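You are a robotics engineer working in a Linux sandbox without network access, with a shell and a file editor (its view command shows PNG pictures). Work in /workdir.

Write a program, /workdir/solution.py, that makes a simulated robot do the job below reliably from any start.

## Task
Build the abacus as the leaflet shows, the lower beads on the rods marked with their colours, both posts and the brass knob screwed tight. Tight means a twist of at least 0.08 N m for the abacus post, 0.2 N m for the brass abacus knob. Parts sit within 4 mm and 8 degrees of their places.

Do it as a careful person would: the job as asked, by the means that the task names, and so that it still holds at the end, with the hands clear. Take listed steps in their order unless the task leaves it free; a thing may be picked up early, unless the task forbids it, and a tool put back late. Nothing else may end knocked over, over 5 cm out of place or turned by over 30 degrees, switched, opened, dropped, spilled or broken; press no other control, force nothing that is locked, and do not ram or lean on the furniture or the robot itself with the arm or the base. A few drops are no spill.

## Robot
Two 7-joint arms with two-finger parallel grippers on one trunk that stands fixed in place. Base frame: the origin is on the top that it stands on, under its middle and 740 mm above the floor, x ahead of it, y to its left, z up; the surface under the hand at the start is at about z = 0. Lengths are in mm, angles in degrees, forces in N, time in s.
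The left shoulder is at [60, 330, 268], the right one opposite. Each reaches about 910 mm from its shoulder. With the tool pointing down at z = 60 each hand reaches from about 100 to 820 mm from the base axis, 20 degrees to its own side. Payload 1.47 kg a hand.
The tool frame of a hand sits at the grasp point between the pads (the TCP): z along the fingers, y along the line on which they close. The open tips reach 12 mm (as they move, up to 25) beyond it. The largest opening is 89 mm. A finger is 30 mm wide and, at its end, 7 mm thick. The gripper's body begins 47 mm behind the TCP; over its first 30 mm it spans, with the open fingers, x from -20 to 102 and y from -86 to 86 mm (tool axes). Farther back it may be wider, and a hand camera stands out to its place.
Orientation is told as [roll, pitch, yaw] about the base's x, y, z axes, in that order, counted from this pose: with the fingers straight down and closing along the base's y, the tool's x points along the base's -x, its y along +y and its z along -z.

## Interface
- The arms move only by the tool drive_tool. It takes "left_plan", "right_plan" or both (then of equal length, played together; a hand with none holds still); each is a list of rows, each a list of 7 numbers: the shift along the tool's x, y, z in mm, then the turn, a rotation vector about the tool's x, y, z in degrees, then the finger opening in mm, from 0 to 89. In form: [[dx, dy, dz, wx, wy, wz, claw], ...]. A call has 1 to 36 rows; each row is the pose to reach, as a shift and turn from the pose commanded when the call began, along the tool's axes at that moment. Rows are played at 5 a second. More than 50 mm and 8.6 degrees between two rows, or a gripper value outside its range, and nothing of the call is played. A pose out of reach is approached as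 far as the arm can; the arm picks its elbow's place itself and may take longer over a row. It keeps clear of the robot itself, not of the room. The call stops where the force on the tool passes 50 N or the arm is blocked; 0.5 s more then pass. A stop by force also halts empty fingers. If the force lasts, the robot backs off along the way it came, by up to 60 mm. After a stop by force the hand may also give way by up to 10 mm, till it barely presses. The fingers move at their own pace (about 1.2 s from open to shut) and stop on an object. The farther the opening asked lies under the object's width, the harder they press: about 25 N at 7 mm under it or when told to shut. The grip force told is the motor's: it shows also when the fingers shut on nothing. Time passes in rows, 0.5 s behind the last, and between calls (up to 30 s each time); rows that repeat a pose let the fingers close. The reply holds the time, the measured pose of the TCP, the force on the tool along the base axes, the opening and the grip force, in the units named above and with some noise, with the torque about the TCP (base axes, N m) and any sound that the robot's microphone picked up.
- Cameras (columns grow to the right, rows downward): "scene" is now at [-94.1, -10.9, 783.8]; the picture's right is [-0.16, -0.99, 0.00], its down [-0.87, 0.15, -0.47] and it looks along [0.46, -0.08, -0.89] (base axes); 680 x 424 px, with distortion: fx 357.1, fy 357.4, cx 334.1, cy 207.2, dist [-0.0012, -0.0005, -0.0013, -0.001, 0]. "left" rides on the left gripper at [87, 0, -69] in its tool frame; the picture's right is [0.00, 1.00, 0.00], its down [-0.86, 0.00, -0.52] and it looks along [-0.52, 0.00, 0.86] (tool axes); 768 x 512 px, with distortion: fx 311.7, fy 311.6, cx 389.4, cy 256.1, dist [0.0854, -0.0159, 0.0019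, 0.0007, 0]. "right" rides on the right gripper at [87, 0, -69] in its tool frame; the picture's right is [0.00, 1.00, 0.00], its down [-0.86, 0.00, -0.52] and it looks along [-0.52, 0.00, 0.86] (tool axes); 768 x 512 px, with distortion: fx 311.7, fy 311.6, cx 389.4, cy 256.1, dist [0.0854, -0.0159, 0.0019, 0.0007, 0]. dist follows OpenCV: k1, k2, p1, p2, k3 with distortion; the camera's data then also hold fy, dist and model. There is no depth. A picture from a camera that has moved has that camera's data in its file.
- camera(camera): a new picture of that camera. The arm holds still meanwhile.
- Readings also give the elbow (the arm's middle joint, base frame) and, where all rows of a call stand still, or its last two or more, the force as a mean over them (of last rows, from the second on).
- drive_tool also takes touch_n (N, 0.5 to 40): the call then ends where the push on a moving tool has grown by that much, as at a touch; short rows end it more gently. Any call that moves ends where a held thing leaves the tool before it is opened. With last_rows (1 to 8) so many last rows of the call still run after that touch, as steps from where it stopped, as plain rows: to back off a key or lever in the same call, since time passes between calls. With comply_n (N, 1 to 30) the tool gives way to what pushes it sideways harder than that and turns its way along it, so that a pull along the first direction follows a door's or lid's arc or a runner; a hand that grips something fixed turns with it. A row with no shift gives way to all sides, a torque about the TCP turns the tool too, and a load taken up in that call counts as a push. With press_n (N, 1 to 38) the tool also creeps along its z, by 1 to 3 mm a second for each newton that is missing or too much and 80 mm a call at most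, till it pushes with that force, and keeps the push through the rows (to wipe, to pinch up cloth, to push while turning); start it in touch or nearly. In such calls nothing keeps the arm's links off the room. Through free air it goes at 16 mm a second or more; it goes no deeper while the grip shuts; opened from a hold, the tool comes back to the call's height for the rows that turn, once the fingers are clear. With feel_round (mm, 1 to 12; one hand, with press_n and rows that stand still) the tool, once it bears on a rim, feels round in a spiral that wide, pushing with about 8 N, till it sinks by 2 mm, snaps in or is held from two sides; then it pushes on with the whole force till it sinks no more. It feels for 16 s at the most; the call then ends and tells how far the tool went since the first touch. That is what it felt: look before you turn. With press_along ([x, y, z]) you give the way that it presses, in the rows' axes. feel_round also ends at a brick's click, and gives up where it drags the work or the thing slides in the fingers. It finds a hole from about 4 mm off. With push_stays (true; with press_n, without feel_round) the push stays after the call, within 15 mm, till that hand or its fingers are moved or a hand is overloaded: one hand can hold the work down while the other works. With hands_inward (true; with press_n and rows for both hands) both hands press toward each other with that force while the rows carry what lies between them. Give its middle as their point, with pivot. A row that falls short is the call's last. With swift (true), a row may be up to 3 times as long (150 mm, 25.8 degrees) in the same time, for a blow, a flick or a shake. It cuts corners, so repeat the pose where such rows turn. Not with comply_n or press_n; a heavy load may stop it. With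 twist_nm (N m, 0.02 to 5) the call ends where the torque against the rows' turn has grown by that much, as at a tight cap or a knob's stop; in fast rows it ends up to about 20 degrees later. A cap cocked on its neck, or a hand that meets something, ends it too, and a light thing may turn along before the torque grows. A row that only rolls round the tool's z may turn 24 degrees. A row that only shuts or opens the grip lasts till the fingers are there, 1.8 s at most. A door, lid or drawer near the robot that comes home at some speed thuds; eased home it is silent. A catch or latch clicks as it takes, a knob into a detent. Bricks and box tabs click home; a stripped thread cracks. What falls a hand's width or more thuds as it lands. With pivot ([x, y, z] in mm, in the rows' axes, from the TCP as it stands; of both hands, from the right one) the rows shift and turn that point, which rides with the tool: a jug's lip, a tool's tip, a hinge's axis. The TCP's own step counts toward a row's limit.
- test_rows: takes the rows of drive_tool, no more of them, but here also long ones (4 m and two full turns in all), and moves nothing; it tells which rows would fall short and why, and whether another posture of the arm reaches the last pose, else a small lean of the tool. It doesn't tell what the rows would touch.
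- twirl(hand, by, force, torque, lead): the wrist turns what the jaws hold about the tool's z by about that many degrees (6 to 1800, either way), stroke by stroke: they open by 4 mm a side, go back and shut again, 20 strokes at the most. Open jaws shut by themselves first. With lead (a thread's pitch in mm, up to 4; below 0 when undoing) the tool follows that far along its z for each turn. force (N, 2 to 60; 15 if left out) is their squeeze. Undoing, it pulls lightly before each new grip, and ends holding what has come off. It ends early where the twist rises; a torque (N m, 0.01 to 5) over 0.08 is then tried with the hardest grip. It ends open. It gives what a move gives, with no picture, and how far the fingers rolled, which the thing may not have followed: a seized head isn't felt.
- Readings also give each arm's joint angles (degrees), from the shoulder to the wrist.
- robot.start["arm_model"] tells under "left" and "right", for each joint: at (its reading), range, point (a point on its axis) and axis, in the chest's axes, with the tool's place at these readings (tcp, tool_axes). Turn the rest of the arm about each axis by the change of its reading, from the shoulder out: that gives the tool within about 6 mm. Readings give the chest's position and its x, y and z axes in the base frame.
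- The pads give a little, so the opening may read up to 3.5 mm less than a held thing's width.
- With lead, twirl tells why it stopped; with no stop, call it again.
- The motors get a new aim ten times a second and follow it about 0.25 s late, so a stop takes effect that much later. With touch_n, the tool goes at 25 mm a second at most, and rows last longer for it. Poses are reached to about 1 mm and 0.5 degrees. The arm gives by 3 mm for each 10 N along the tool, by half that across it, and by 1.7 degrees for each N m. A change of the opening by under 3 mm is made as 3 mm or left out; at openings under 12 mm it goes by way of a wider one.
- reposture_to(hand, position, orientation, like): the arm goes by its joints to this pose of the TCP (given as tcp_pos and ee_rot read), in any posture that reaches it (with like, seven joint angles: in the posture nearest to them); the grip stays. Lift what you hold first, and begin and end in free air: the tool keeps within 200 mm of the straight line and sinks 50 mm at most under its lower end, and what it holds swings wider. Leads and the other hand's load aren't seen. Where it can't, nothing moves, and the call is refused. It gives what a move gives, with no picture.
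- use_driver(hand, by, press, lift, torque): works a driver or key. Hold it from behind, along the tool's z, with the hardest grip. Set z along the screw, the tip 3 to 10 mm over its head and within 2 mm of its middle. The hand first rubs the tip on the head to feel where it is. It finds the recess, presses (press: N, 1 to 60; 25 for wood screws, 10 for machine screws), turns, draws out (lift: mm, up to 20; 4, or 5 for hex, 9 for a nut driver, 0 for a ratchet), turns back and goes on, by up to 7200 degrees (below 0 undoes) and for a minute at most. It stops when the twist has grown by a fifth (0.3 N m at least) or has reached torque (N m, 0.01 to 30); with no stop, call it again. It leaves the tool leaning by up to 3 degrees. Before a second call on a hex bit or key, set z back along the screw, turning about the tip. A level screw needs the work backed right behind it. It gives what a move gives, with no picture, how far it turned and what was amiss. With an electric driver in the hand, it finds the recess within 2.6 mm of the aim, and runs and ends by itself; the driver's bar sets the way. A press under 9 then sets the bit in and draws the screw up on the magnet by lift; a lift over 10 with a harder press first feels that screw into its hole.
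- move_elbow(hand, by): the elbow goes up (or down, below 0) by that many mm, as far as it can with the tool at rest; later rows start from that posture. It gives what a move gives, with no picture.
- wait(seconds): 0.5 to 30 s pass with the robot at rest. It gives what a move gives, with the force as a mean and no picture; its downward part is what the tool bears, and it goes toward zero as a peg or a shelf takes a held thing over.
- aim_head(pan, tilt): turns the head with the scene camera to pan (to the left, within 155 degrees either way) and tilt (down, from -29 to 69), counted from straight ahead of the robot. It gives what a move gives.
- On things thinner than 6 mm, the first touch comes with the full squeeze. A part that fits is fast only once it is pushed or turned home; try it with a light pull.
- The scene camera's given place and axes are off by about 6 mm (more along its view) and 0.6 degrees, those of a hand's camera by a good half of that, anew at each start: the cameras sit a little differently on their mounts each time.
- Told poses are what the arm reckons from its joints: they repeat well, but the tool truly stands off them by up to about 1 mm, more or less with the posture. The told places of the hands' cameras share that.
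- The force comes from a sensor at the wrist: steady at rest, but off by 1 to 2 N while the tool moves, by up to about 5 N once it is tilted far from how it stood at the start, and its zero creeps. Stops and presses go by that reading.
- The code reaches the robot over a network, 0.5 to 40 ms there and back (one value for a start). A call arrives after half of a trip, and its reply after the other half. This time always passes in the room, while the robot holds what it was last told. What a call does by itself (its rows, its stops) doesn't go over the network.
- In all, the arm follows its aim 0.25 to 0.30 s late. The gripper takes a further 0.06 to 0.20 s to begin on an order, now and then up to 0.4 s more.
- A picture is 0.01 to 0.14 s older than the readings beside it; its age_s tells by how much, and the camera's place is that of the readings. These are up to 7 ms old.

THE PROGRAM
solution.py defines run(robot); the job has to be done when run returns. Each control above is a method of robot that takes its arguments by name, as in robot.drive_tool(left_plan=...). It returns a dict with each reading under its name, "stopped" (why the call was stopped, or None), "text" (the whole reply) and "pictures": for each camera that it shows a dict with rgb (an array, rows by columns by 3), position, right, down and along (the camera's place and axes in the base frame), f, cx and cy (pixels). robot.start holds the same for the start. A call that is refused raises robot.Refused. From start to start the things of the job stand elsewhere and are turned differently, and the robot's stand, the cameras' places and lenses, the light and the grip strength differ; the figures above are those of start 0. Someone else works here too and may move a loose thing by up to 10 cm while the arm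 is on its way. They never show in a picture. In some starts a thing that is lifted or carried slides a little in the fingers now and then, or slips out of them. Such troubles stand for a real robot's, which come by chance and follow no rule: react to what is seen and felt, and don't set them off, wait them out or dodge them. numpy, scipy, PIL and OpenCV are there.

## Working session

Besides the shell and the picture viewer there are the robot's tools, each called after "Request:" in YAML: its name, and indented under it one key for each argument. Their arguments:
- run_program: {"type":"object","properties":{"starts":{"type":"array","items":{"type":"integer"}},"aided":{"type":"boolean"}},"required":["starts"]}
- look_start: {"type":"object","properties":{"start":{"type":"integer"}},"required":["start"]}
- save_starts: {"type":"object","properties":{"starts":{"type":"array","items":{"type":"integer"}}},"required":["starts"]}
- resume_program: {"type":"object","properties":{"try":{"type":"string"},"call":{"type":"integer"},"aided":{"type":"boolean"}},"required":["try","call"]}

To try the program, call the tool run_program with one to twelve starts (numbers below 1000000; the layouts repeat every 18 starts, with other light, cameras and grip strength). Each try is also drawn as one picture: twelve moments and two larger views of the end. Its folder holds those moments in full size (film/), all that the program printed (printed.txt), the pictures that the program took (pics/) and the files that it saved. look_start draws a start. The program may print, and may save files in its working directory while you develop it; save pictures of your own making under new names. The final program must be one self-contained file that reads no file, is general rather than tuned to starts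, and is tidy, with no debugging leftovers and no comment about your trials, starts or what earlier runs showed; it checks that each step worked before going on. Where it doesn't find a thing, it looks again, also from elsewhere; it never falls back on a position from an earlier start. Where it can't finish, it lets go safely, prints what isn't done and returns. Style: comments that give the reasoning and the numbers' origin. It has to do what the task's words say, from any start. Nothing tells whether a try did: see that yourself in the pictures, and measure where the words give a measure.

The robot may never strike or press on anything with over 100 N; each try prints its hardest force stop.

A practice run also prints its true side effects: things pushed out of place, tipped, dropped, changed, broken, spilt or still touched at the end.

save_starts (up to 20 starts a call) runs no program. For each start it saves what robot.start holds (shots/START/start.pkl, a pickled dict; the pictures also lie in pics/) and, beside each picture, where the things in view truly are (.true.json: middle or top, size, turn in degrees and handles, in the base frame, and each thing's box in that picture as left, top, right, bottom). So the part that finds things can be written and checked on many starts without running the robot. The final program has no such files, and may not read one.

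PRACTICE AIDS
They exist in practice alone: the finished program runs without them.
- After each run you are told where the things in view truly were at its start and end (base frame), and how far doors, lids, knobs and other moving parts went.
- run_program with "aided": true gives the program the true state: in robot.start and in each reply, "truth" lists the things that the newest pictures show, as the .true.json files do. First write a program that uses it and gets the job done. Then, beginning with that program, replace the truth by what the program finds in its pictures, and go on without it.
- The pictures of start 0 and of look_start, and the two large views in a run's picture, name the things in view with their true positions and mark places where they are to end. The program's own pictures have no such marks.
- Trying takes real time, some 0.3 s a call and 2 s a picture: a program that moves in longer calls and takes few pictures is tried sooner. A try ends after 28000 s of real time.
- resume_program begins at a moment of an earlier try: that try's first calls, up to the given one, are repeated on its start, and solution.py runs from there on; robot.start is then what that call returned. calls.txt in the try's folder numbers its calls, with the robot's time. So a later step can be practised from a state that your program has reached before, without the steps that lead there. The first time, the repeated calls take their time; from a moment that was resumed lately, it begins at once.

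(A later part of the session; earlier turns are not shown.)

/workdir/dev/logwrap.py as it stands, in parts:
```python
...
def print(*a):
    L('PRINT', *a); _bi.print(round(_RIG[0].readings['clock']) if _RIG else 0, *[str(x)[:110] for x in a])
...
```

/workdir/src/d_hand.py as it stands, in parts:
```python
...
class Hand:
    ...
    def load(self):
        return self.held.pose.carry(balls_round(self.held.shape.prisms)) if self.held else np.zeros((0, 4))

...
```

```bash
cd /workdir; python3 tmp/sum.py 014 | cut -c1-900; for s in 2 5 7 9; do echo == $s; grep -n -E "insert|twirl|measure:|sight" runs/014_start$s/log.txt | cut -c1-260 | head -30; done
```

```text
014_start1 done 20 t= 1063.8: 205 seat post [0.21, 0.16, 0.0]; 339 seat post [0.18, 0.13, 0.0]; 504  stopped in row 5 (left hand): the held thing left the tool; the commanded pose is now the measured ; 504  ! stopped in row 5 (left hand): the held thing left the tool; the com; 1060  The abacus is built.
014_start2 done 1 t=  468.5: 207 seat post [0.0, 0.0, 0.0]; 334  it turns too hard, or the strokes slip, at about 0.11 N m ; 336  ! the post does not get tight; 360  ! no grip on a post part; 386  ! no grip on a post part; 412  ! no grip on a post part; 438  ! no grip on a post part; 464  ! no grip on a post part; 464  Stopped: no grip on a post part. Not mounted: post, green, green, gre
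014_start3 done 20 t= 1167.1: 207 seat post [0.2, 0.15, 0.0]; 357 seat post [0.0, 0.0, 0.0]; 837  ! the beam part does not go on; 1164  The abacus is built.
014_start4 done 5 t=  670.1: 213 seat post [0.34, 0.29, 0.19]; 382 seat post [0.3, 0.26, 0.1]; 505 test_rows left hand would fall short: row 3 (row 3: the arm would meet the robot's body; short by 25; 519  stopped in row 7 (left hand): the arm was blocked; the commanded pose is now the measured one ; 519  ! the fingers met something on their way down; 536 test_rows right hand would fall short: row 2 (row 2: the arm would meet the robot's body; short by 1; 539 test_rows right hand would fall short: row 2 (row 2: the arm would meet the robot's body; short by 3; 665  Stopped: a green part within reach is not to be found. Not mounted: g
014_start5 done 0 t=  347.9: 284  it turns too hard, or the strokes slip, at about 0.12 N m ; 286  ! the post does not get tight; 315  stopped in row 3 (right hand): the force on the tool passed its limit at 50 N (the readings are fro; 315  ! stopped in row 3 (right hand): the force on the tool passed its lim; 320  stopped in row 3 (right hand): the force on the tool passed its limit at 55 N (the readings are fro; 320  ! stopped in row 3 (right hand): the force on the tool passed its lim; 324  stopped in row 3 (right hand): the force on the tool passed its limit at 54 N (the readings are fro; 324  ! stopped in row 3 (right hand): the force on the tool passed its lim; 329  stopped in row 3 (right hand): the force on the tool passed its limit at 50 N (the readings are fro; 329  ! stopped in row 3 (right hand): the force on the tool passed its lim; 333  stopped in row 3 (right hand): the fo
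014_start6 done 20 t= 1104.1: 201 seat post [0.46, 0.35, 0.23]; 341 seat post [0.0, 0.12, 0.0]; 341 REF  it found no way there; nothing moved; 915  ! the rail part does not go on; 1100  The abacus is built.
014_start7 done 0 t=  269.9: 202  it turns too hard, or the strokes slip, at about 0.12 N m ; 204  ! the post does not get tight; 231  stopped in row 3 (right hand): the force on the tool passed its limit at 50 N (the readings are fro; 231  ! stopped in row 3 (right hand): the force on the tool passed its lim; 236  stopped in row 3 (right hand): the force on the tool passed its limit at 51 N (the readings are fro; 236  ! stopped in row 3 (right hand): the force on the tool passed its lim; 242  stopped in row 2 (right hand): the force on the tool passed its limit at 64 N (the readings are fro; 242  ! stopped in row 2 (right hand): the force on the tool passed its lim; 249  stopped in row 2 (right hand): the force on the tool passed its limit at 56 N (the readings are fro; 249  ! stopped in row 2 (right hand): the force on the tool passed its lim; 255  stopped in row 2 (right hand): the fo
014_start8 done 0 t=  132.8: 57  ! no grip on a post part; 73  ! no grip on a post part; 91  ! no grip on a post part; 110  ! no grip on a post part; 127  ! no grip on a post part; 128 REF  it found no way there; nothing moved; 128 REF  it found no way there; nothing moved; 128  ! no clear way for the left arm; 128  Stopped: no clear way for the left arm. Not mounted: post, post, gree
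014_start9 done 0 t=  487.7: 422  ! the post does not get tight; 454  stopped in row 2 (left hand): the force on the tool passed its limit at 50 N (the readings are from; 454  ! stopped in row 2 (left hand): the force on the tool passed its limi; 460  ! the post part sits askew in the fingers; 464  stopped in row 3 (left hand): the force on the tool passed its limit at 50 N (the readings are from; 464  ! stopped in row 3 (left hand): the force on the tool passed its limi; 469  ! the post part sits askew in the fingers; 472  ! the post part sits askew in the fingers; 472  Stopped: the post part sits askew in the fingers. Not mounted: post, 
014_start10 done 20 t= 1168.7: 283 seat post [0.21, 0.11, 0.0]; 757 held 0.6,-4.0,-0.2; 1166  The abacus is built.
014_start11 done 20 t= 1135.7: 407 seat post [0.39, 0.29, 0.14]; 1132  The abacus is built.
014_start13 done 9 t=  786.5: 196 seat post [0.19, 0.19, 0.0]; 360 seat post [0.0, 0.1, 0.0]; 640  ! the yellow part does not go on; 715  stopped (left hand): the force on the tool passed its limit at 78 N (the readings are from after th; 736  stopped (right hand): the force on the tool passed its limit at 66 N (the readings are from after t; 782  Stopped: a yellow part within reach is not to be found. Not mounted: 
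== 2
73:   72.8   PIC 13 right sight
75:   76.5   PIC 14 right sight
77:   79.7     fit sight sup 0.77 step [-0.3 -0.2  0.   0.   0.   0. ] 
87:   90.2 measure: True held [ -0.6   0.1 159. ][0. 0. 0.] (0.1s)
93:   92.6 measure: True held [ -0.7   0.1 159.1][-0.  0. -0.] (0.1s)
99:   98.5 insert: post at [-80.8   0.4  24.9][-0.1 -0.1 73.1] (0.0s)
104:  170.4   twirl  r [421.5, -221.2, 179.0] [-0.1, 0.5, 32.8] g15.7 F[0.1, -0.1, 0.0] q[-9, -15, 25, 140, 7, 55, 158] {'fingers rolled': 1140.0, 'strokes': 7}  
106:  204.5   twirl  r [421.9, -221.9, 178.5] [0.1, 0.2, 103.5] g15.7 F[0.2, -0.1, 0.2] q[0, -15, 16, 140, 5, 54, 89] {'fingers rolled': 329.0, 'strokes': 4} STOP the twist at the wrist rose to the torque asked for 
122:  215.3   PIC 20 right sight
124:  219.4   PIC 21 right sight
126:  222.4     fit sight sup 0.73 step [-0.  -0.1  0.   0.   0.   0. ] 
136:  233.1 measure: True held [  0.1  -0.  158.8][ 0.  0. -0.] (0.1s)
142:  235.6 measure: True held [  0.1  -0.  159.1][-0.  0. -0.] (0.1s)
148:  241.1 insert: post at [81.3 -0.1 27.2][  0.1   0.  107. ] (0.0s)
153:  313.2   twirl  r [403.9, -60.0, 183.1] [0.3, 0.1, 67.4] g15.7 F[0.0, -0.5, 0.0] q[17, -3, 20, 128, 2, 55, 150] {'fingers rolled': 1130.0, 'strokes': 7}  
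155:  334.7   twirl  r [403.6, -59.5, 182.0] [0.0, 0.0, 80.7] g15.7 F[0.1, -0.1, 0.1] q[17, -3, 21, 128, 1, 55, 136] {'fingers rolled': 190.0, 'strokes': 3} STOP it turns too hard, or the strokes slip, at about 0.11 N m 
== 5
91:  101.6   PIC 19 right sight
93:  106.1   PIC 20 right sight
95:  109.1     fit sight sup 0.67 step [-0.1 -0.1  0.   0.   0.   0. ] 
105:  121.9 measure: True held [ -0.5  -0.1 159.1][ 0.  0. -0.] (0.1s)
111:  124.2 measure: True held [ -0.6  -0.1 159.3][-0.  0. -0.] (0.1s)
117:  130.1 insert: post at [-81.2   0.1  25.2][-0.1  0.  56. ] (0.0s)
122:  203.0   twirl  r [297.7, -5.0, 179.3] [-0.3, 0.3, 71.0] g15.6 F[-0.1, -0.4, -0.3] q[15, -12, 37, 135, 8, 55, 156] {'fingers rolled': 1140.0, 'strokes': 7}  
124:  284.9   twirl  r [299.5, -6.9, 178.8] [0.0, 0.3, 124.5] g15.6 F[0.5, -0.2, -0.2] q[4, -14, 47, 135, 12, 55, 99] {'fingers rolled': 684.0, 'strokes': 10} STOP it turns too hard, or the strokes slip, at about 0.12 N m 
136:  296.3   PIC 25 right sight
138:  300.4   PIC 26 right sight
140:  303.4     fit sight sup 0.69 step [ 0. -0.  0.  0.  0.  0.] 
150:  314.3 measure: True held [ -0.    0.1 158.8][-0.  0. -0.] (0.1s)
159:  318.8 measure: True held [ -0.1   0.1 158.8][-0.  0. -0.] (0.1s)
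168:  323.3 measure: True held [ -0.2   0.1 158.7][0. 0. 0.] (0.1s)
177:  327.9 measure: True held [ -0.3   0.1 158.7][ 0.  0. -0.] (0.1s)
186:  332.2 measure: True held [ -0.4   0.1 158.7][ 0.  0. -0.] (0.1s)
== 7
69:   70.5   PIC 13 right sight
71:   74.6   PIC 14 right sight
73:   77.6     fit sight sup 0.77 step [0.3 0.2 0.  0.  0.  0. ] 
83:   90.5 measure: True held [ -0.3  -0.  159.5][ 0.  0. -0.] (0.1s)
89:   92.8 measure: True held [ -0.3  -0.1 159.5][0. 0. 0.] (0.1s)
95:   98.7 insert: post at [-81.5   0.6  24.9][ 0.1  0.1 55.8] (0.0s)
100:  170.3   twirl  r [405.0, -18.4, 179.4] [0.0, -0.6, 71.8] g15.6 F[0.1, 0.1, -0.1] q[26, 2, 16, 123, 0, 54, 150] {'fingers rolled': 1130.0, 'strokes': 7}  
102:  202.6   twirl  r [405.2, -17.9, 178.6] [0.0, 0.7, -133.7] g15.6 F[0.3, 0.3, -0.2] q[22, 2, 20, 123, -1, 54, -4] {'fingers rolled': 206.0, 'strokes': 3} STOP it turns too hard, or the strokes slip, at about 0.12 N m 
114:  212.4   PIC 19 right sight
116:  216.5   PIC 20 right sight
118:  219.5     fit sight sup 0.75 step [ 0. -0.  0.  0.  0.  0.] 
128:  230.0 measure: True held [ -0.2   0.  159.2][-0. -0. -0.] (0.1s)
137:  234.6 measure: True held [ -0.3  -0.3 159.2][ 0.  0. -0.] (0.1s)
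146:  239.5 measure: True held [ -0.4  -0.2 159.1][ 0.  0. -0.] (0.1s)
152:  241.8 measure: True held [ -0.4  -1.  159. ][ 0.  0. -0.] (0.1s)
161:  245.9 measure: True held [ -0.5  -0.4 159. ][ 0.  0. -0.] (0.1s)
167:  248.2 measure: True held [ -0.5  -1.2 159. ][-0.  0. -0.] (0.1s)
176:  252.4 measure: True held [ -0.5  -0.6 159. ][-0.  0. -0.] (0.1s)
182:  254.7 measure: True held [ -0.5  -1.2 159.1][-0.  0. -0.] (0.1s)
== 9
51:   46.3   PIC 9 left sight
53:   50.3   PIC 10 left sight
55:   53.3     fit sight sup 0.68 step [ 0.1 -0.1  0.   0.   0.   0. ] 
65:   63.4 measure: True held [ -0.3  -0.  159.3][-0.  0.  0.] (0.1s)
71:   65.7 measure: True held [ -0.4  -0.1 159.4][0. 0. 0.] (0.1s)
77:   71.8 insert: post at [-81.2   0.2  24.7][  0.    0.1 106.6] (0.0s)
82:  144.1   twirl  l [537.4, 388.3, 178.9] [0.2, 0.6, 37.1] g15.7 F[-0.2, 0.2, 0.1] q[-8, 6, 1, 119, 0, 56, -150] {'fingers rolled': 1130.0, 'strokes': 7}  
84:  216.4   twirl  l [539.2, 385.4, 177.2] [0.4, 1.1, 37.2] g15.7 F[-0.4, 0.0, 0.3] q[-10, 6, 4, 118, 0, 57, -149] {'fingers rolled': 1130.0, 'strokes': 7}  
86:  281.0   twirl  l [538.8, 380.9, 177.9] [0.4, 2.0, 35.9] g15.7 F[-0.8, -0.1, 0.3] q[-11, 7, 5, 117, 0, 58, -150] {'fingers rolled': 950.0, 'strokes': 6}  
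88:  356.0   twirl  l [540.4, 375.9, 180.5] [0.4, 1.9, 35.1] g35.7 F[-0.9, -0.1, 0.1] q[-11, 7, 6, 117, 0, 59, -150] {'fingers rolled': 950.0, 'strokes': 6}  
90:  420.4   twirl  l [540.7, 373.5, 179.6] [0.3, 2.2, 35.5] g15.7 F[-0.6, 0.2, 0.1] q[-11, 7, 6, 116, 0, 59, -150] {'fingers rolled': 950.0, 'strokes': 6}  
102:  432.1   PIC 15 left sight
104:  436.5   PIC 16 left sight
106:  439.5     fit sight sup 0.71 step [-0.1  0.1  0.   0.   0.   0. ] 
116:  451.1 measure: True held [  0.2  -0.1 159.5][ 0.  0. -0.] (0.1s)
122:  453.3 measure: True held [  0.2  -0.  159.5][0. 0. 0.] (0.1s)
131:  458.0 measure: True held [  0.1  -0.2 159.5][ 0.  0. -0.] (0.1s)
142:  463.5 measure: True held [ -0.1  -0.2 159.5][-0.  0.  0.] (0.1s)
150:  467.2 measure: True held [ -0.2  -0.2 159.5][-0.  0.  0.] (0.1s)
```

```bash
cd /workdir; grep -h twirl runs/014_start*/log.txt | awk '{print}' | sed -E 's/F\[[^]]*\] //' | cut -c1-230; sed -n 66,94p runs/014_start9/log.txt | cut -c1-220; ls runs/014_start9; tail -5 runs/014_start9/printed.txt | cut -c1-600
```

```text
  172.8   twirl  r [518.5, 42.0, 181.7] [0.0, -0.1, 39.0] g15.5 q[52, 26, -16, 91, 8, 64, 175] {'fingers rolled': 1160.0, 'strokes': 7}  
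  202.2   twirl  r [518.3, 42.0, 181.3] [0.1, -0.2, 139.0] g15.5 q[38, 25, 1, 91, 0, 64, 80] {'fingers rolled': 164.0, 'strokes': 4} STOP the twist at the wrist rose to the torque asked for 
  308.4   twirl  r [422.3, -88.6, 181.5] [-0.4, 0.7, 63.1] g15.5 q[14, -3, 20, 128, 0, 55, 150] {'fingers rolled': 1130.0, 'strokes': 7}  
  336.6   twirl  r [422.4, -88.8, 180.0] [0.1, 0.7, 132.9] g15.5 q[16, -3, 18, 129, 0, 54, 80] {'fingers rolled': 182.0, 'strokes': 4} STOP the twist at the wrist rose to the torque asked for 
  992.8   twirl  r [470.2, -23.7, 222.2] [0.2, 0.6, 66.5] g41.0 q[31, 9, 6, 107, -1, 65, 151] {'fingers rolled': 1130.0, 'strokes': 7}  
 1058.2   twirl  r [470.5, -24.1, 219.2] [0.9, 0.0, 105.1] g41.8 q[27, 9, 10, 107, -1, 65, 113] {'fingers rolled': 910.0, 'strokes': 7} STOP the twist at the wrist rose to the torque asked for 
  174.1   twirl  r [409.4, 106.5, 180.1] [0.1, -0.8, 68.0] g15.7 q[55, 19, -4, 101, 2, 60, 162] {'fingers rolled': 1140.0, 'strokes': 7}  
  248.4   twirl  r [408.2, 109.8, 180.3] [0.0, -1.0, 69.4] g15.7 q[51, 19, 1, 101, 0, 59, 162] {'fingers rolled': 1140.0, 'strokes': 7}  
  280.2   twirl  r [410.9, 107.1, 180.2] [0.1, 1.1, -122.5] g15.7 q[31, 20, 23, 101, -9, 60, 0] {'fingers rolled': 243.0, 'strokes': 4} STOP the twist at the wrist rose to the torque asked for 
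  388.7   twirl  r [424.1, -54.6, 180.4] [-0.5, 0.2, 66.0] g15.7 q[19, 1, 18, 124, -1, 55, 152] {'fingers rolled': 1130.0, 'strokes': 7}  
  430.9   twirl  r [424.3, -55.2, 178.7] [-0.1, -0.2, -164.9] g15.7 q[19, 1, 18, 124, 0, 55, 22] {'fingers rolled': 324.0, 'strokes': 5} STOP the twist at the wrist rose to the torque asked for 
 1097.7   twirl  l [417.3, 25.9, 223.4] [0.0, -0.2, -10.8] g41.6 q[23, 0, 18, 118, 0, 62, -150] {'fingers rolled': 1130.0, 'strokes': 7}  
 1163.8   twirl  l [417.9, 26.0, 220.7] [-0.1, 0.8, 46.3] g41.2 q[21, 0, 19, 118, 1, 62, -94] {'fingers rolled': 898.0, 'strokes': 7} STOP the twist at the wrist rose to the torque asked for 
  171.6   twirl  r [409.9, 2.1, 178.8] [0.2, -0.5, 73.5] g15.6 q[31, 5, 13, 119, -1, 55, 151] {'fingers rolled': 1130.0, 'strokes': 7}  
  203.4   twirl  r [409.9, 2.0, 177.8] [0.0, 0.2, -153.8] g15.6 q[24, 6, 20, 119, -2, 55, 19] {'fingers rolled': 278.0, 'strokes': 4} STOP the twist at the wrist rose to the torque asked for 
  313.3   twirl  r [409.1, -160.7, 180.8] [-0.2, -0.8, 43.1] g15.6 q[-4, -15, 28, 139, 9, 54, 156] {'fingers rolled': 1140.0, 'strokes': 7}  
  404.7   twirl  r [407.8, -161.4, 178.7] [0.0, 0.7, -66.7] g15.6 q[12, -13, 13, 139, 4, 54, -91] {'fingers rolled': 732.0, 'strokes': 10} STOP the twist at the wrist rose to the torque asked for 
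 1065.3   twirl  r [408.8, -79.6, 222.0] [0.4, 0.6, 64.5] g41.2 q[10, -7, 24, 125, 3, 62, 148] {'fingers rolled': 1130.0, 'strokes': 7}  
 1130.6   twirl  r [408.5, -79.4, 219.4] [0.3, -0.2, 126.6] g40.9 q[13, -7, 22, 126, 3, 61, 86] {'fingers rolled': 901.0, 'strokes': 7} STOP the twist at the wrist rose to the torque asked for 
  171.7   twirl  r [329.4, -10.2, 179.2] [0.2, 0.9, 68.7] g15.7 q[18, -7, 31, 132, 4, 55, 158] {'fingers rolled': 1140.0, 'strokes': 7}  
  193.2   twirl  r [329.4, -10.3, 178.7] [0.1, -0.1, 166.6] g15.7 q[24, -7, 26, 132, 4, 54, 60] {'fingers rolled': 200.0, 'strokes': 3} STOP the twist at the wrist rose to the torque asked for 
  324.5   twirl  r [357.4, -170.4, 180.3] [0.2, -0.1, 11.5] g15.7 q[-22, -33, 46, 146, 27, 61, 174] {'fingers rolled': 1170.0, 'strokes': 7}  
  357.3   twirl  r [357.7, -170.5, 179.5] [-0.2, -0.1, 142.1] g15.7 q[1, -25, 26, 147, 13, 56, 55] {'fingers rolled': 295.0, 'strokes': 4} STOP the twist at the wrist rose to the torque asked for 
  170.4   twirl  r [421.5, -221.2, 179.0] [-0.1, 0.5, 32.8] g15.7 q[-9, -15, 25, 140, 7, 55, 158] {'fingers rolled': 1140.0, 'strokes': 7}  
  204.5   twirl  r [421.9, -221.9, 178.5] [0.1, 0.2, 103.5] g15.7 q[0, -15, 16, 140, 5, 54, 89] {'fingers rolled': 329.0, 'strokes': 4} STOP the twist at the wrist rose to the torque asked for 
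  313.2   twirl  r [403.9, -60.0, 183.1] [0.3, 0.1, 67.4] g15.7 q[17, -3, 20, 128, 2, 55, 150] {'fingers rolled': 1130.0, 'strokes': 7}  
  334.7   twirl  r [403.6, -59.5, 182.0] [0.0, 0.0, 80.7] g15.7 q[17, -3, 21, 128, 1, 55, 136] {'fingers rolled': 190.0, 'strokes': 3} STOP it turns too hard, or the strokes slip, at about 0.11 N m 
  173.8   twirl  r [316.6, -184.8, 180.1] [0.3, 0.1, 5.3] g15.5 q[-20, -46, 45, 152, 34, 68, 175] {'fingers rolled': 1170.0, 'strokes': 7}  
  204.6   twirl  r [316.8, -184.6, 179.1] [0.0, -0.1, 114.4] g15.5 q[1, -36, 27, 154, 18, 60, 80] {'fingers rolled': 154.0, 'strokes': 4} STOP the twist at the wrist rose to the torque asked for 
  316.9   twirl  r [478.2, -167.5, 180.8] [0.1, -0.6, 50.7] g15.5 q[10, -1, 11, 127, 1, 54, 150] {'fingers rolled': 1130.0, 'strokes': 7}  
  354.0   twirl  r [477.8, -167.6, 179.4] [0.0, 0.0, -161.6] g16.4 q[11, -1, 10, 126, 0, 54, 3] {'fingers rolled': 232.0, 'strokes': 5} STOP the twist at the wrist rose to the torque asked for 
 1095.9   twirl  r [397.7, -176.0, 222.5] [0.5, -0.5, -1.4] g40.7 q[-45, -41, 58, 135, 36, 73, 175] {'fingers rolled': 1180.0, 'strokes': 7}  
 1161.8   twirl  r [397.1, -175.8, 220.0] [-0.5, -0.3, 118.1] g42.0 q[-19, -25, 40, 137, 18, 64, 71] {'fingers rolled': 877.0, 'strokes': 7} STOP the twist at the wrist rose to the torque asked for 
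  171.6   twirl  r [406.7, -98.1, 180.8] [-0.2, -0.5, 62.3] g15.6 q[10, -8, 23, 133, 4, 54, 148] {'fingers rolled': 1130.0, 'strokes': 7}  
  210.6   twirl  r [406.7, -98.3, 179.8] [0.0, 0.7, -162.6] g15.6 q[18, -7, 16, 133, 2, 53, 15] {'fingers rolled': 232.0, 'strokes': 5} STOP the twist at the wrist rose to the torque asked for 
  320.1   twirl  r [251.1, -144.1, 182.5] [0.2, 0.2, 16.8] g15.6 q[-10, -58, 47, 156, 40, 76, 171] {'fingers rolled': 1170.0, 'strokes': 7}  
  379.6   twirl  r [250.7, -143.4, 180.9] [-0.1, -0.6, 133.7] g16.3 q[13, -45, 29, 158, 23, 65, 70] {'fingers rolled': 478.0, 'strokes': 7} STOP the twist at the wrist rose to the torque asked for 
  203.0   twirl  r [297.7, -5.0, 179.3] [-0.3, 0.3, 71.0] g15.6 q[15, -12, 37, 135, 8, 55, 156] {'fingers rolled': 1140.0, 'strokes': 7}  
  284.9   twirl  r [299.5, -6.9, 178.8] [0.0, 0.3, 124.5] g15.6 q[4, -14, 47, 135, 12, 55, 99] {'fingers rolled': 684.0, 'strokes': 10} STOP it turns too hard, or the strokes slip, at about 0.12 N m 
  171.5   twirl  r [339.1, -115.3, 180.3] [0.0, -0.1, 11.1] g15.7 q[-29, -41, 60, 142, 38, 66, 175] {'fingers rolled': 1180.0, 'strokes': 7}  
  198.6   twirl  r [338.8, -115.2, 179.8] [0.1, 0.0, 178.7] g15.7 q[7, -22, 29, 145, 13, 56, 28] {'fingers rolled': 132.0, 'strokes': 4} STOP the twist at the wrist rose to the torque asked for 
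  310.0   twirl  r [342.4, -277.6, 181.3] [0.4, 0.5, -32.3] g15.7 q[-61, -70, 57, 150, 52, 88, 175] {'fingers rolled': 1190.0, 'strokes': 7}  
  338.2   twirl  r [342.6, -277.9, 180.9] [0.1, -0.6, 124.5] g15.7 q[-26, -41, 34, 154, 24, 64, 45] {'fingers rolled': 133.0, 'strokes': 4} STOP the twist at the wrist rose to the torque asked for 
 1033.3   twirl  r [340.6, -196.9, 222.9] [0.5, 0.0, 4.2] g41.6 q[-27, -45, 43, 145, 31, 74, 173] {'fingers rolled': 1170.0, 'strokes': 7}  
 1098.7   twirl  r [341.1, -197.1, 219.7] [0.0, -1.0, 135.3] g40.8 q[4, -33, 19, 146, 12, 66, 59] {'fingers rolled': 868.0, 'strokes': 7} STOP the twist at the wrist rose to the torque asked for 
  170.3   twirl  r [405.0, -18.4, 179.4] [0.0, -0.6, 71.8] g15.6 q[26, 2, 16, 123, 0, 54, 150] {'fingers rolled': 1130.0, 'strokes': 7}  
  202.6   twirl  r [405.2, -17.9, 178.6] [0.0, 0.7, -133.7] g15.6 q[22, 2, 20, 123, -1, 54, -4] {'fingers rolled': 206.0, 'strokes': 3} STOP it turns too hard, or the strokes slip, at about 0.12 N m 
  144.1   twirl  l [537.4, 388.3, 178.9] [0.2, 0.6, 37.1] g15.7 q[-8, 6, 1, 119, 0, 56, -150] {'fingers rolled': 1130.0, 'strokes': 7}  
  216.4   twirl  l [539.2, 385.4, 177.2] [0.4, 1.1, 37.2] g15.7 q[-10, 6, 4, 118, 0, 57, -149] {'fingers rolled': 1130.0, 'strokes': 7}  
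  281.0   twirl  l [538.8, 380.9, 177.9] [0.4, 2.0, 35.9] g15.7 q[-11, 7, 5, 117, 0, 58, -150] {'fingers rolled': 950.0, 'strokes': 6}  
  356.0   twirl  l [540.4, 375.9, 180.5] [0.4, 1.9, 35.1] g35.7 q[-11, 7, 6, 117, 0, 59, -150] {'fingers rolled': 950.0, 'strokes': 6}  
  420.4   twirl  l [540.7, 373.5, 179.6] [0.3, 2.2, 35.5] g15.7 q[-11, 7, 6, 116, 0, 59, -150] {'fingers rolled': 950.0, 'strokes': 6}  
   64.7   drive_  l [537.8, 389.0, 291.5] [0.0, 0.1, -73.2] g9.9 F[-0.2, 0.1, -0.3] q[10, 0, -17, 106, 0, 74, 100]   
   65.7   PIC 12 left measure
   65.7     fit measure sup 0.61 step [ 0.1 -0.  -0.   0.   0.  -0. ] 
   65.7 fit_base: 0.81 (0.0s)
   65.7 find_base: True [456.2 389.4   0. ][  0.    0.  179.7] (0.0s)
   65.7 measure: True held [ -0.4  -0.1 159.4][0. 0. 0.] (0.1s)
   66.8   drive_  l [537.5, 389.0, 206.2] [0.1, 0.0, -73.7] g9.9 F[-0.3, 0.2, 0.0] q[9, 4, -17, 117, 1, 60, 98]   
   68.0   drive_* l [536.2, 389.7, 199.8] [0.0, 0.1, -73.7] g9.9 F[0.0, 0.0, 0.2] q[9, 4, -17, 118, 1, 59, 98]   
   68.9   drive_* l [537.7, 389.2, 197.6] [0.0, 0.1, -73.7] g9.9 F[-0.1, 0.2, 0.4] q[9, 4, -17, 118, 1, 58, 98]   
   69.8   drive_* l [537.3, 389.2, 193.7] [0.0, 0.1, -73.7] g9.9 F[-0.3, 0.2, -0.1] q[9, 4, -17, 118, 1, 58, 98]   
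   71.8   drive_* l [537.4, 388.9, 184.1] [0.0, 0.1, -73.7] g9.9 F[-0.5, 0.1, 0.7] q[9, 5, -17, 119, 2, 56, 98]  STOP stopped in row 6 (left hand): the force on the tool changed by as much as was asked; the commanded pos
   71.8 insert: post at [-81.2   0.2  24.7][  0.    0.1 106.6] (0.0s)
   75.3   drive_  l [537.5, 388.7, 183.8] [0.0, 0.2, 166.5] g9.9 F[0.2, 0.3, 0.5] q[4, 5, -11, 119, 1, 56, -22]   
   76.8   drive_  l [536.5, 388.9, 184.0] [0.0, 0.2, 166.5] g17.7 F[0.0, 0.2, 0.3] q[4, 5, -11, 119, 1, 56, -21]   
   77.6   drive_  l [537.5, 388.7, 183.8] [0.0, 0.2, 166.5] g17.7 F[-0.3, 0.3, 0.6] q[4, 5, -11, 119, 1, 56, -21]   
   81.5   drive_  l [537.4, 388.4, 183.4] [0.1, -0.2, -92.0] g17.7 F[-0.1, 0.4, 0.0] q[7, 5, -14, 119, 2, 56, 80]   
  144.1   twirl  l [537.4, 388.3, 178.9] [0.2, 0.6, 37.1] g15.7 F[-0.2, 0.2, 0.1] q[-8, 6, 1, 119, 0, 56, -150] {'fingers rolled': 1130.0, 'strokes': 7}  
  148.0   drive_  l [537.0, 388.6, 180.2] [-0.2, -0.2, -92.5] g15.7 F[-0.5, 0.1, 0.4] q[1, 5, -8, 119, 1, 56, 80]   
  216.4   twirl  l [539.2, 385.4, 177.2] [0.4, 1.1, 37.2] g15.7 F[-0.4, 0.0, 0.3] q[-10, 6, 4, 118, 0, 57, -149] {'fingers rolled': 1130.0, 'strokes': 7}  
  220.3   drive_  l [539.2, 385.4, 177.7] [-1.2, -0.2, -93.3] g15.7 F[0.1, -0.2, 0.6] q[1, 6, -8, 118, 1, 57, 79]   
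  281.0   twirl  l [538.8, 380.9, 177.9] [0.4, 2.0, 35.9] g15.7 F[-0.8, -0.1, 0.3] q[-11, 7, 5, 117, 0, 58, -150] {'fingers rolled': 950.0, 'strokes': 6}  
  284.9   drive_  l [538.8, 380.7, 177.5] [-1.7, -0.7, -93.5] g15.7 F[-0.5, -0.2, 0.1] q[1, 7, -7, 117, 2, 58, 79]   
  356.0   twirl  l [540.4, 375.9, 180.5] [0.4, 1.9, 35.1] g35.7 F[-0.9, -0.1, 0.1] q[-11, 7, 6, 117, 0, 59, -150] {'fingers rolled': 950.0, 'strokes': 6}  
  360.1   drive_  l [540.1, 375.7, 180.2] [-1.6, -1.0, -94.6] g35.7 F[-0.7, 0.1, -0.4] q[0, 6, -6, 117, 2, 58, 79]   
  420.4   twirl  l [540.7, 373.5, 179.6] [0.3, 2.2, 35.5] g15.7 F[-0.6, 0.2, 0.1] q[-11, 7, 6, 116, 0, 59, -150] {'fingers rolled': 950.0, 'strokes': 6}  
  422.3   drive_  l [549.2, 377.3, 396.0] [0.3, 2.2, 35.4] g15.7 F[-0.4, 0.0, 0.0] q[-11, 6, 6, 81, 0, 94, -150]   
  422.3 PRINT Trying again: the post does not get tight
  422.3 best_grip: post [520.1 -69.8   9. ][0. 0. 0.] ev 1.5 left cost 6 len 210.0 [520.1 -69.8 168. ][ 0.  0. 15.] (0.1s)
  425.8   drive_  l [519.7, -69.0, 379.4] [-0.1, 0.3, 15.1] g23.5 F[-0.9, -0.3, -0.2] q[31, 38, 24, 39, -15, 105, -118]   
calls.txt
film
film.png
log.txt
p001.pkl
p002.pkl
p003.pkl
p004.pkl
p005.pkl
p006.pkl
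p007.pkl
p008.pkl
p009.pkl
p010.pkl
p011.pkl
p012.pkl
p013.pkl
p014.pkl
p015.pkl
p016.pkl
p017.pkl
p018.pkl
p019.pkl
p020.pkl
p021.pkl
p022.pkl
p023.pkl
p024.pkl
p025.pkl
pics
printed.txt
solution.py
460 Trying again: the post part sits askew in the fingers
465 Trying again: stopped in row 3 (left hand): the force on the tool passed its limit at 50 N (the readings are from after the 
469 Trying again: the post part sits askew in the fingers
473 Trying again: the post part sits askew in the fingers
473 Stopped: the post part sits askew in the fingers. Not mounted: post, post, green, green, green, green, yellow,
```

View /workdir/runs/014_start9/film.png

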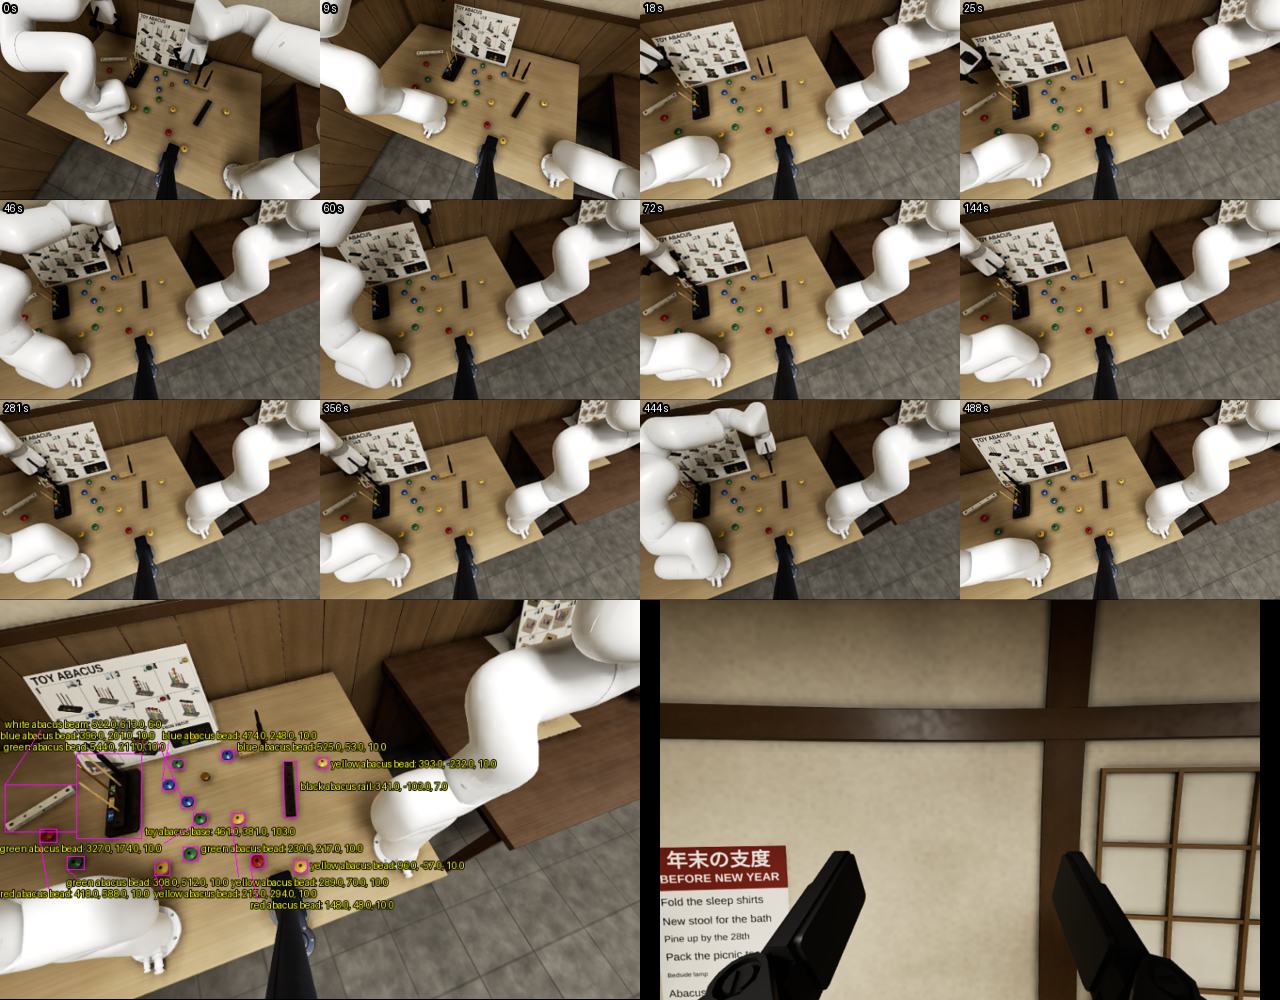

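```bash
cd /workdir; sed -n '/survey:/,+45p' runs/014_start8/log.txt | cut -c1-250; tail -22 runs/014_start8/log.txt | cut -c1-250
```

```text
   30.7 survey: [('beam', 471, 67, 3.4), ('yellow', 119, 58, 1.8), ('blue', 320, 16, 3.1), ('knob', 408, -364, 3.2), ('rail', 383, -527, 2.6), ('blue', 274, -51, 3.3), ('green', 358, -54, 3.1), ('blue', 247, -111, 3.4), ('blue', 235, -255, 2.4), ('ye
   30.7 best_grip: post [ 513.1 -470.3    9. ][0. 0. 0.] ev 0.6 right cost 3 len 240.0 [ 513.1 -470.3  168. ][ 0.  0. 60.] (0.2s)
   41.4   drive_  r [513.6, -469.6, 408.5] [-0.1, 0.0, 60.1] g24.1 F[-0.1, 0.3, 0.0] q[1, 2, -18, 85, 0, 93, 102]   
   42.4   PIC 7 right pick
   42.4 observe: 2 shown of 20 (0.7s)
   42.4 best_grip: None (0.0s)
   45.7   repost  l [317.8, 329.9, 547.3] [-0.2, -0.1, -180.0] g88.8 F[0.0, -0.2, 0.1] q[0, -25, 0, 85, 0, 120, 0]   
   48.5   repost  r [317.8, -329.9, 547.2] [-0.1, 0.3, -179.9] g24.1 F[-0.1, 0.0, 0.2] q[0, -25, 0, 85, 0, 120, 0]   
   50.0   aim_he  r [317.8, -329.9, 547.2] [-0.2, 0.2, -180.0] g24.1 F[-0.1, -0.1, 0.2] q[0, -25, 0, 85, 0, 120, 0]   
   51.0   PIC 8 scene head_views
   51.0 observe: 4 shown of 20 (0.7s)
   51.0 best_grip: post [629.7  24.9   9. ][0. 0. 0.] ev 0.2 right cost 16 len 90.0 [629.7  24.9 168. ][   0.    0. -120.] (0.0s)
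   51.0 best_grip: post [629.7  24.9   9. ][0. 0. 0.] ev 0.2 right cost 16 len 90.0 [629.7  24.9 168. ][   0.    0. -120.] (0.1s)
   54.2   repost  l [326.6, 329.8, 1081.3] [179.7, 65.4, -0.4] g88.8 F[0.9, 1.0, -1.0] q[-1, -10, 0, 34, 1, 41, 0]   
   56.4   repost  r [629.5, 25.1, 257.6] [0.0, -0.2, -119.8] g24.1 F[-0.5, 0.4, -0.4] q[32, 48, 1, 41, -1, 91, -28]   
   57.4   PIC 9 right pick
   57.4 observe: 3 shown of 20 (0.4s)
   57.4 best_grip: None (0.0s)
   57.4 PRINT Trying again: no grip on a post part
   58.9   PIC 10 right recover
   58.9 observe: 10 shown of 19 (1.0s)
   58.9 best_grip: None (0.0s)
   62.4   repost  l [318.1, 330.4, 546.8] [-0.1, 0.1, 179.8] g88.8 F[0.4, -0.4, 0.3] q[-1, -25, 1, 85, 0, 120, -1]   
   64.6   repost  r [317.2, -330.3, 546.8] [-0.2, 0.3, 180.0] g24.1 F[-0.3, 0.2, 0.1] q[0, -25, 0, 86, 0, 120, 0]   
   65.6   aim_he  r [317.8, -330.2, 547.4] [0.0, -0.1, 180.0] g24.1 F[-0.1, 0.1, 0.1] q[0, -25, 0, 85, 0, 120, 0]   
   66.6   PIC 11 scene head_views
   66.6 observe: 4 shown of 20 (0.6s)
   66.6 best_grip: post [629.5  24.8   9. ][0. 0. 0.] ev 0.2 right cost 16 len 90.0 [629.5  24.8 168. ][   0.    0. -120.] (0.0s)
   66.6 best_grip: post [629.5  24.8   9. ][0. 0. 0.] ev 0.2 right cost 16 len 90.0 [629.5  24.8 168. ][   0.    0. -120.] (0.0s)
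   69.7   repost  l [327.1, 329.7, 1081.5] [179.8, 65.4, -0.3] g88.8 F[1.0, 0.9, -1.1] q[-4, -10, 2, 34, 2, 41, -1]   
   72.7   repost  r [629.8, 24.3, 258.7] [-0.1, 0.0, -120.3] g24.1 F[-0.2, 0.1, -0.1] q[30, 48, 4, 41, -3, 91, -27]   
   73.7   PIC 12 right pick
   73.7 observe: 3 shown of 20 (0.4s)
   73.7 best_grip: None (0.0s)
   73.7 PRINT Trying again: no grip on a post part
   75.2   PIC 13 right recover
   75.2 observe: 10 shown of 19 (0.9s)
   75.2 best_grip: None (0.0s)
   78.7   repost  l [317.7, 329.8, 546.9] [-0.1, 0.1, 179.8] g88.8 F[-0.1, -0.3, 0.3] q[-2, -25, 1, 85, 0, 120, -1]   
   81.7   repost  r [318.6, -329.5, 546.7] [0.2, -0.1, 179.9] g24.1 F[-0.2, 0.1, 0.0] q[0, -25, 0, 85, 0, 120, 0]   
   82.7   aim_he  r [318.5, -329.5, 546.8] [0.2, -0.1, 179.9] g24.1 F[-0.2, 0.1, 0.1] q[0, -25, 0, 85, 0, 120, 0]   
   83.7   PIC 14 scene head_views
   83.7 observe: 4 shown of 20 (0.6s)
   83.7 best_grip: post [633.2  24.7   9. ][0. 0. 0.] ev 0.2 right cost 19 len 90.0 [633.2  24.7 168. ][  0.   0. -30.] (0.0s)
   83.7 best_grip: post [633.2  24.7   9. ][0. 0. 0.] ev 0.2 right cost 19 len 90.0 [633.2  24.7 168. ][  0.   0. -30.] (0.0s)
   86.8   repost  l [328.0, 329.9, 1081.6] [179.8, 65.4, -0.2] g88.8 F[0.7, 1.1, -1.5] q[-2, -9, 1, 33, 1, 41, 0]   
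  111.3 best_grip: None (0.0s)
  114.6   repost  l [317.2, 329.8, 547.3] [0.1, -0.1, -179.7] g88.8 F[0.4, -0.1, 0.5] q[0, -25, 0, 85, 0, 120, 0]   
  118.5   repost  r [318.0, -330.1, 547.3] [0.1, 0.1, 180.0] g24.1 F[-0.1, 0.1, 0.0] q[0, -25, 0, 85, 0, 120, 0]   
  119.5   aim_he  r [318.0, -330.1, 547.4] [0.0, 0.1, 180.0] g24.1 F[0.0, 0.2, 0.3] q[0, -25, 0, 85, 0, 120, 0]   
  120.5   PIC 20 scene head_views
  120.5 observe: 4 shown of 20 (0.5s)
  120.5 best_grip: post [633.8  24.8   9. ][0. 0. 0.] ev 0.2 right cost 19 len 90.0 [633.8  24.8 168. ][  0.   0. -30.] (0.0s)
  120.5 best_grip: post [633.8  24.8   9. ][0. 0. 0.] ev 0.2 right cost 19 len 90.0 [633.8  24.8 168. ][  0.   0. -30.] (0.0s)
  123.4   repost  l [326.0, 330.2, 1081.8] [179.8, 65.0, -0.2] g88.8 F[0.4, 0.7, -0.8] q[-1, -10, 0, 35, 1, 40, 0]   
  126.5   repost  r [633.4, 24.9, 257.8] [0.1, -0.2, -29.9] g24.1 F[0.0, 0.0, -0.2] q[30, 50, 4, 39, -3, 92, -117]   
  127.5   PIC 21 right pick
  127.5 observe: 2 shown of 20 (0.2s)
  127.5 best_grip: None (0.0s)
  127.5 PRINT Trying again: no grip on a post part
  128.8   PIC 22 right recover
  128.8 observe: 3 shown of 19 (0.6s)
  128.8 best_grip: None (0.0s)
  128.8 REFUSED reposture_to left [  0. -25.   0.  85.   0. 120.   0.] it found no way there; nothing moved
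  128.8 REFUSED reposture_to left [ -1.   0.   0.  80.   0. 100.  -0.] it found no way there; nothing moved
  128.8 PRINT Trying again: no clear way for the left arm
  128.8 PRINT Stopped: no clear way for the left arm. Not mounted: post, post, green, green, green, green, yellow, yellow, yellow, yellow, blue, blue, blue, blue, beam, red, red, red, rail, knob.
  132.8   repost  r [326.7, -329.8, 1081.8] [179.9, 65.0, 0.1] g24.1 F[1.7, -2.1, 0.1] q[0, -10, 0, 35, 0, 40, 0]   
```

View /workdir/runs/014_start8/film.png

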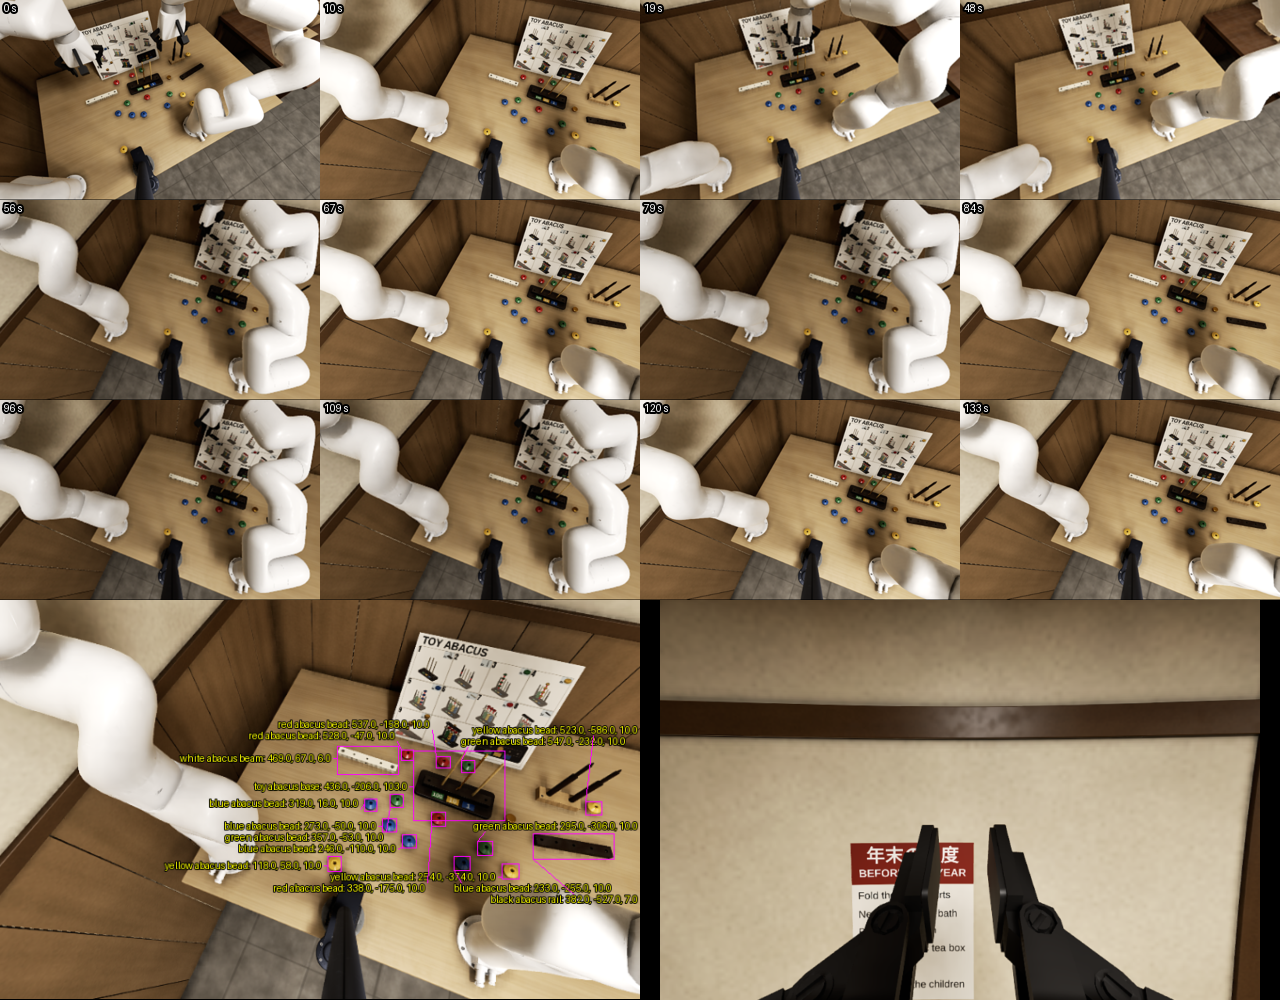

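```bash
cd /workdir; cat tmp/t25.py; cat tmp/t20.py; grep survey: runs/014_start8/log.txt; python3 tmp/t25.py 014_start8 7 9; cat shots/8/pics/*scene*.true.json | python3 -c "
import sys,json
d=json.load(sys.stdin)
for x in (d if isinstance(d,list) else d['things']):
    if 'bead' not in str(x): print(x)"
```

```text
exec(open('tmp/dv.py').read())
ims=[]
for n in sys.argv[2:]:
    v=load(f'runs/{sys.argv[1]}/p{int(n):03d}.pkl'); ims+=[bgr(v),classes(v)]
sheet(ims,'tmp/o.png',2,(640,427))
exec(open('tmp/dv.py').read())
run=sys.argv[1]; ims=[]
for n in sys.argv[2:]:
    v=load(f'runs/{run}/p{int(n):03d}.pkl'); d=v.d; im=bgr(v)
    try: nx=pickle.load(open(f'runs/{run}/p{int(n)+1:03d}.pkl','rb'))
    except: nx=d
    if d['held']:
        h=nx['held'] or d['held']
        draw(im,v,SHAPES[h[0]].lines,v.tool@Pose(*h[1]),(0,255,0))
    if nx['base']: draw(im,v,PLATE_PIECES+ROD_PIECES,Pose(*nx['base']))
    for k,p,e,ev in nx['loose']: draw(im,v,SHAPES[k].lines,Pose(*p),(255,255,0))
    cv2.putText(im,f"{n} {d['by']}",(5,20),0,.7,(255,255,255),2); ims.append(im)
sheet(ims,'tmp/o.png')
   30.7 survey: [('beam', 471, 67, 3.4), ('yellow', 119, 58, 1.8), ('blue', 320, 16, 3.1), ('knob', 408, -364, 3.2), ('rail', 383, -527, 2.6), ('blue', 274, -51, 3.3), ('green', 358, -54, 3.1), ('blue', 247, -111, 3.4), ('blue', 235, -255, 2.4), ('yellow', 255, -374, 3.3), ('green', 297, -306, 3.2), ('red', 340, -175, 4.0), ('red', 538, -159, 4.0), ('yellow', 523, -586, 1.3), ('red', 530, -48, 3.0), ('post', 513, -470, 0.6), ('post', 514, -532, 0.6), ('green', 548, -233, 3.5), ('beam', 600, -310, 0.4), ('green', 206, -461, 2.6), ('yellow', 179, -392, 1.5)] (9.7s)
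{'name': 'toy abacus base', 'centre': [436.0, -206.0, 103.0], 'size': [220.0, 90.0, 206.0], 'yaw': -94.0, 'tilt': 0, 'foot_top_z': [0.0, 206.0], 'box': [269, 129, 347, 202]}
```

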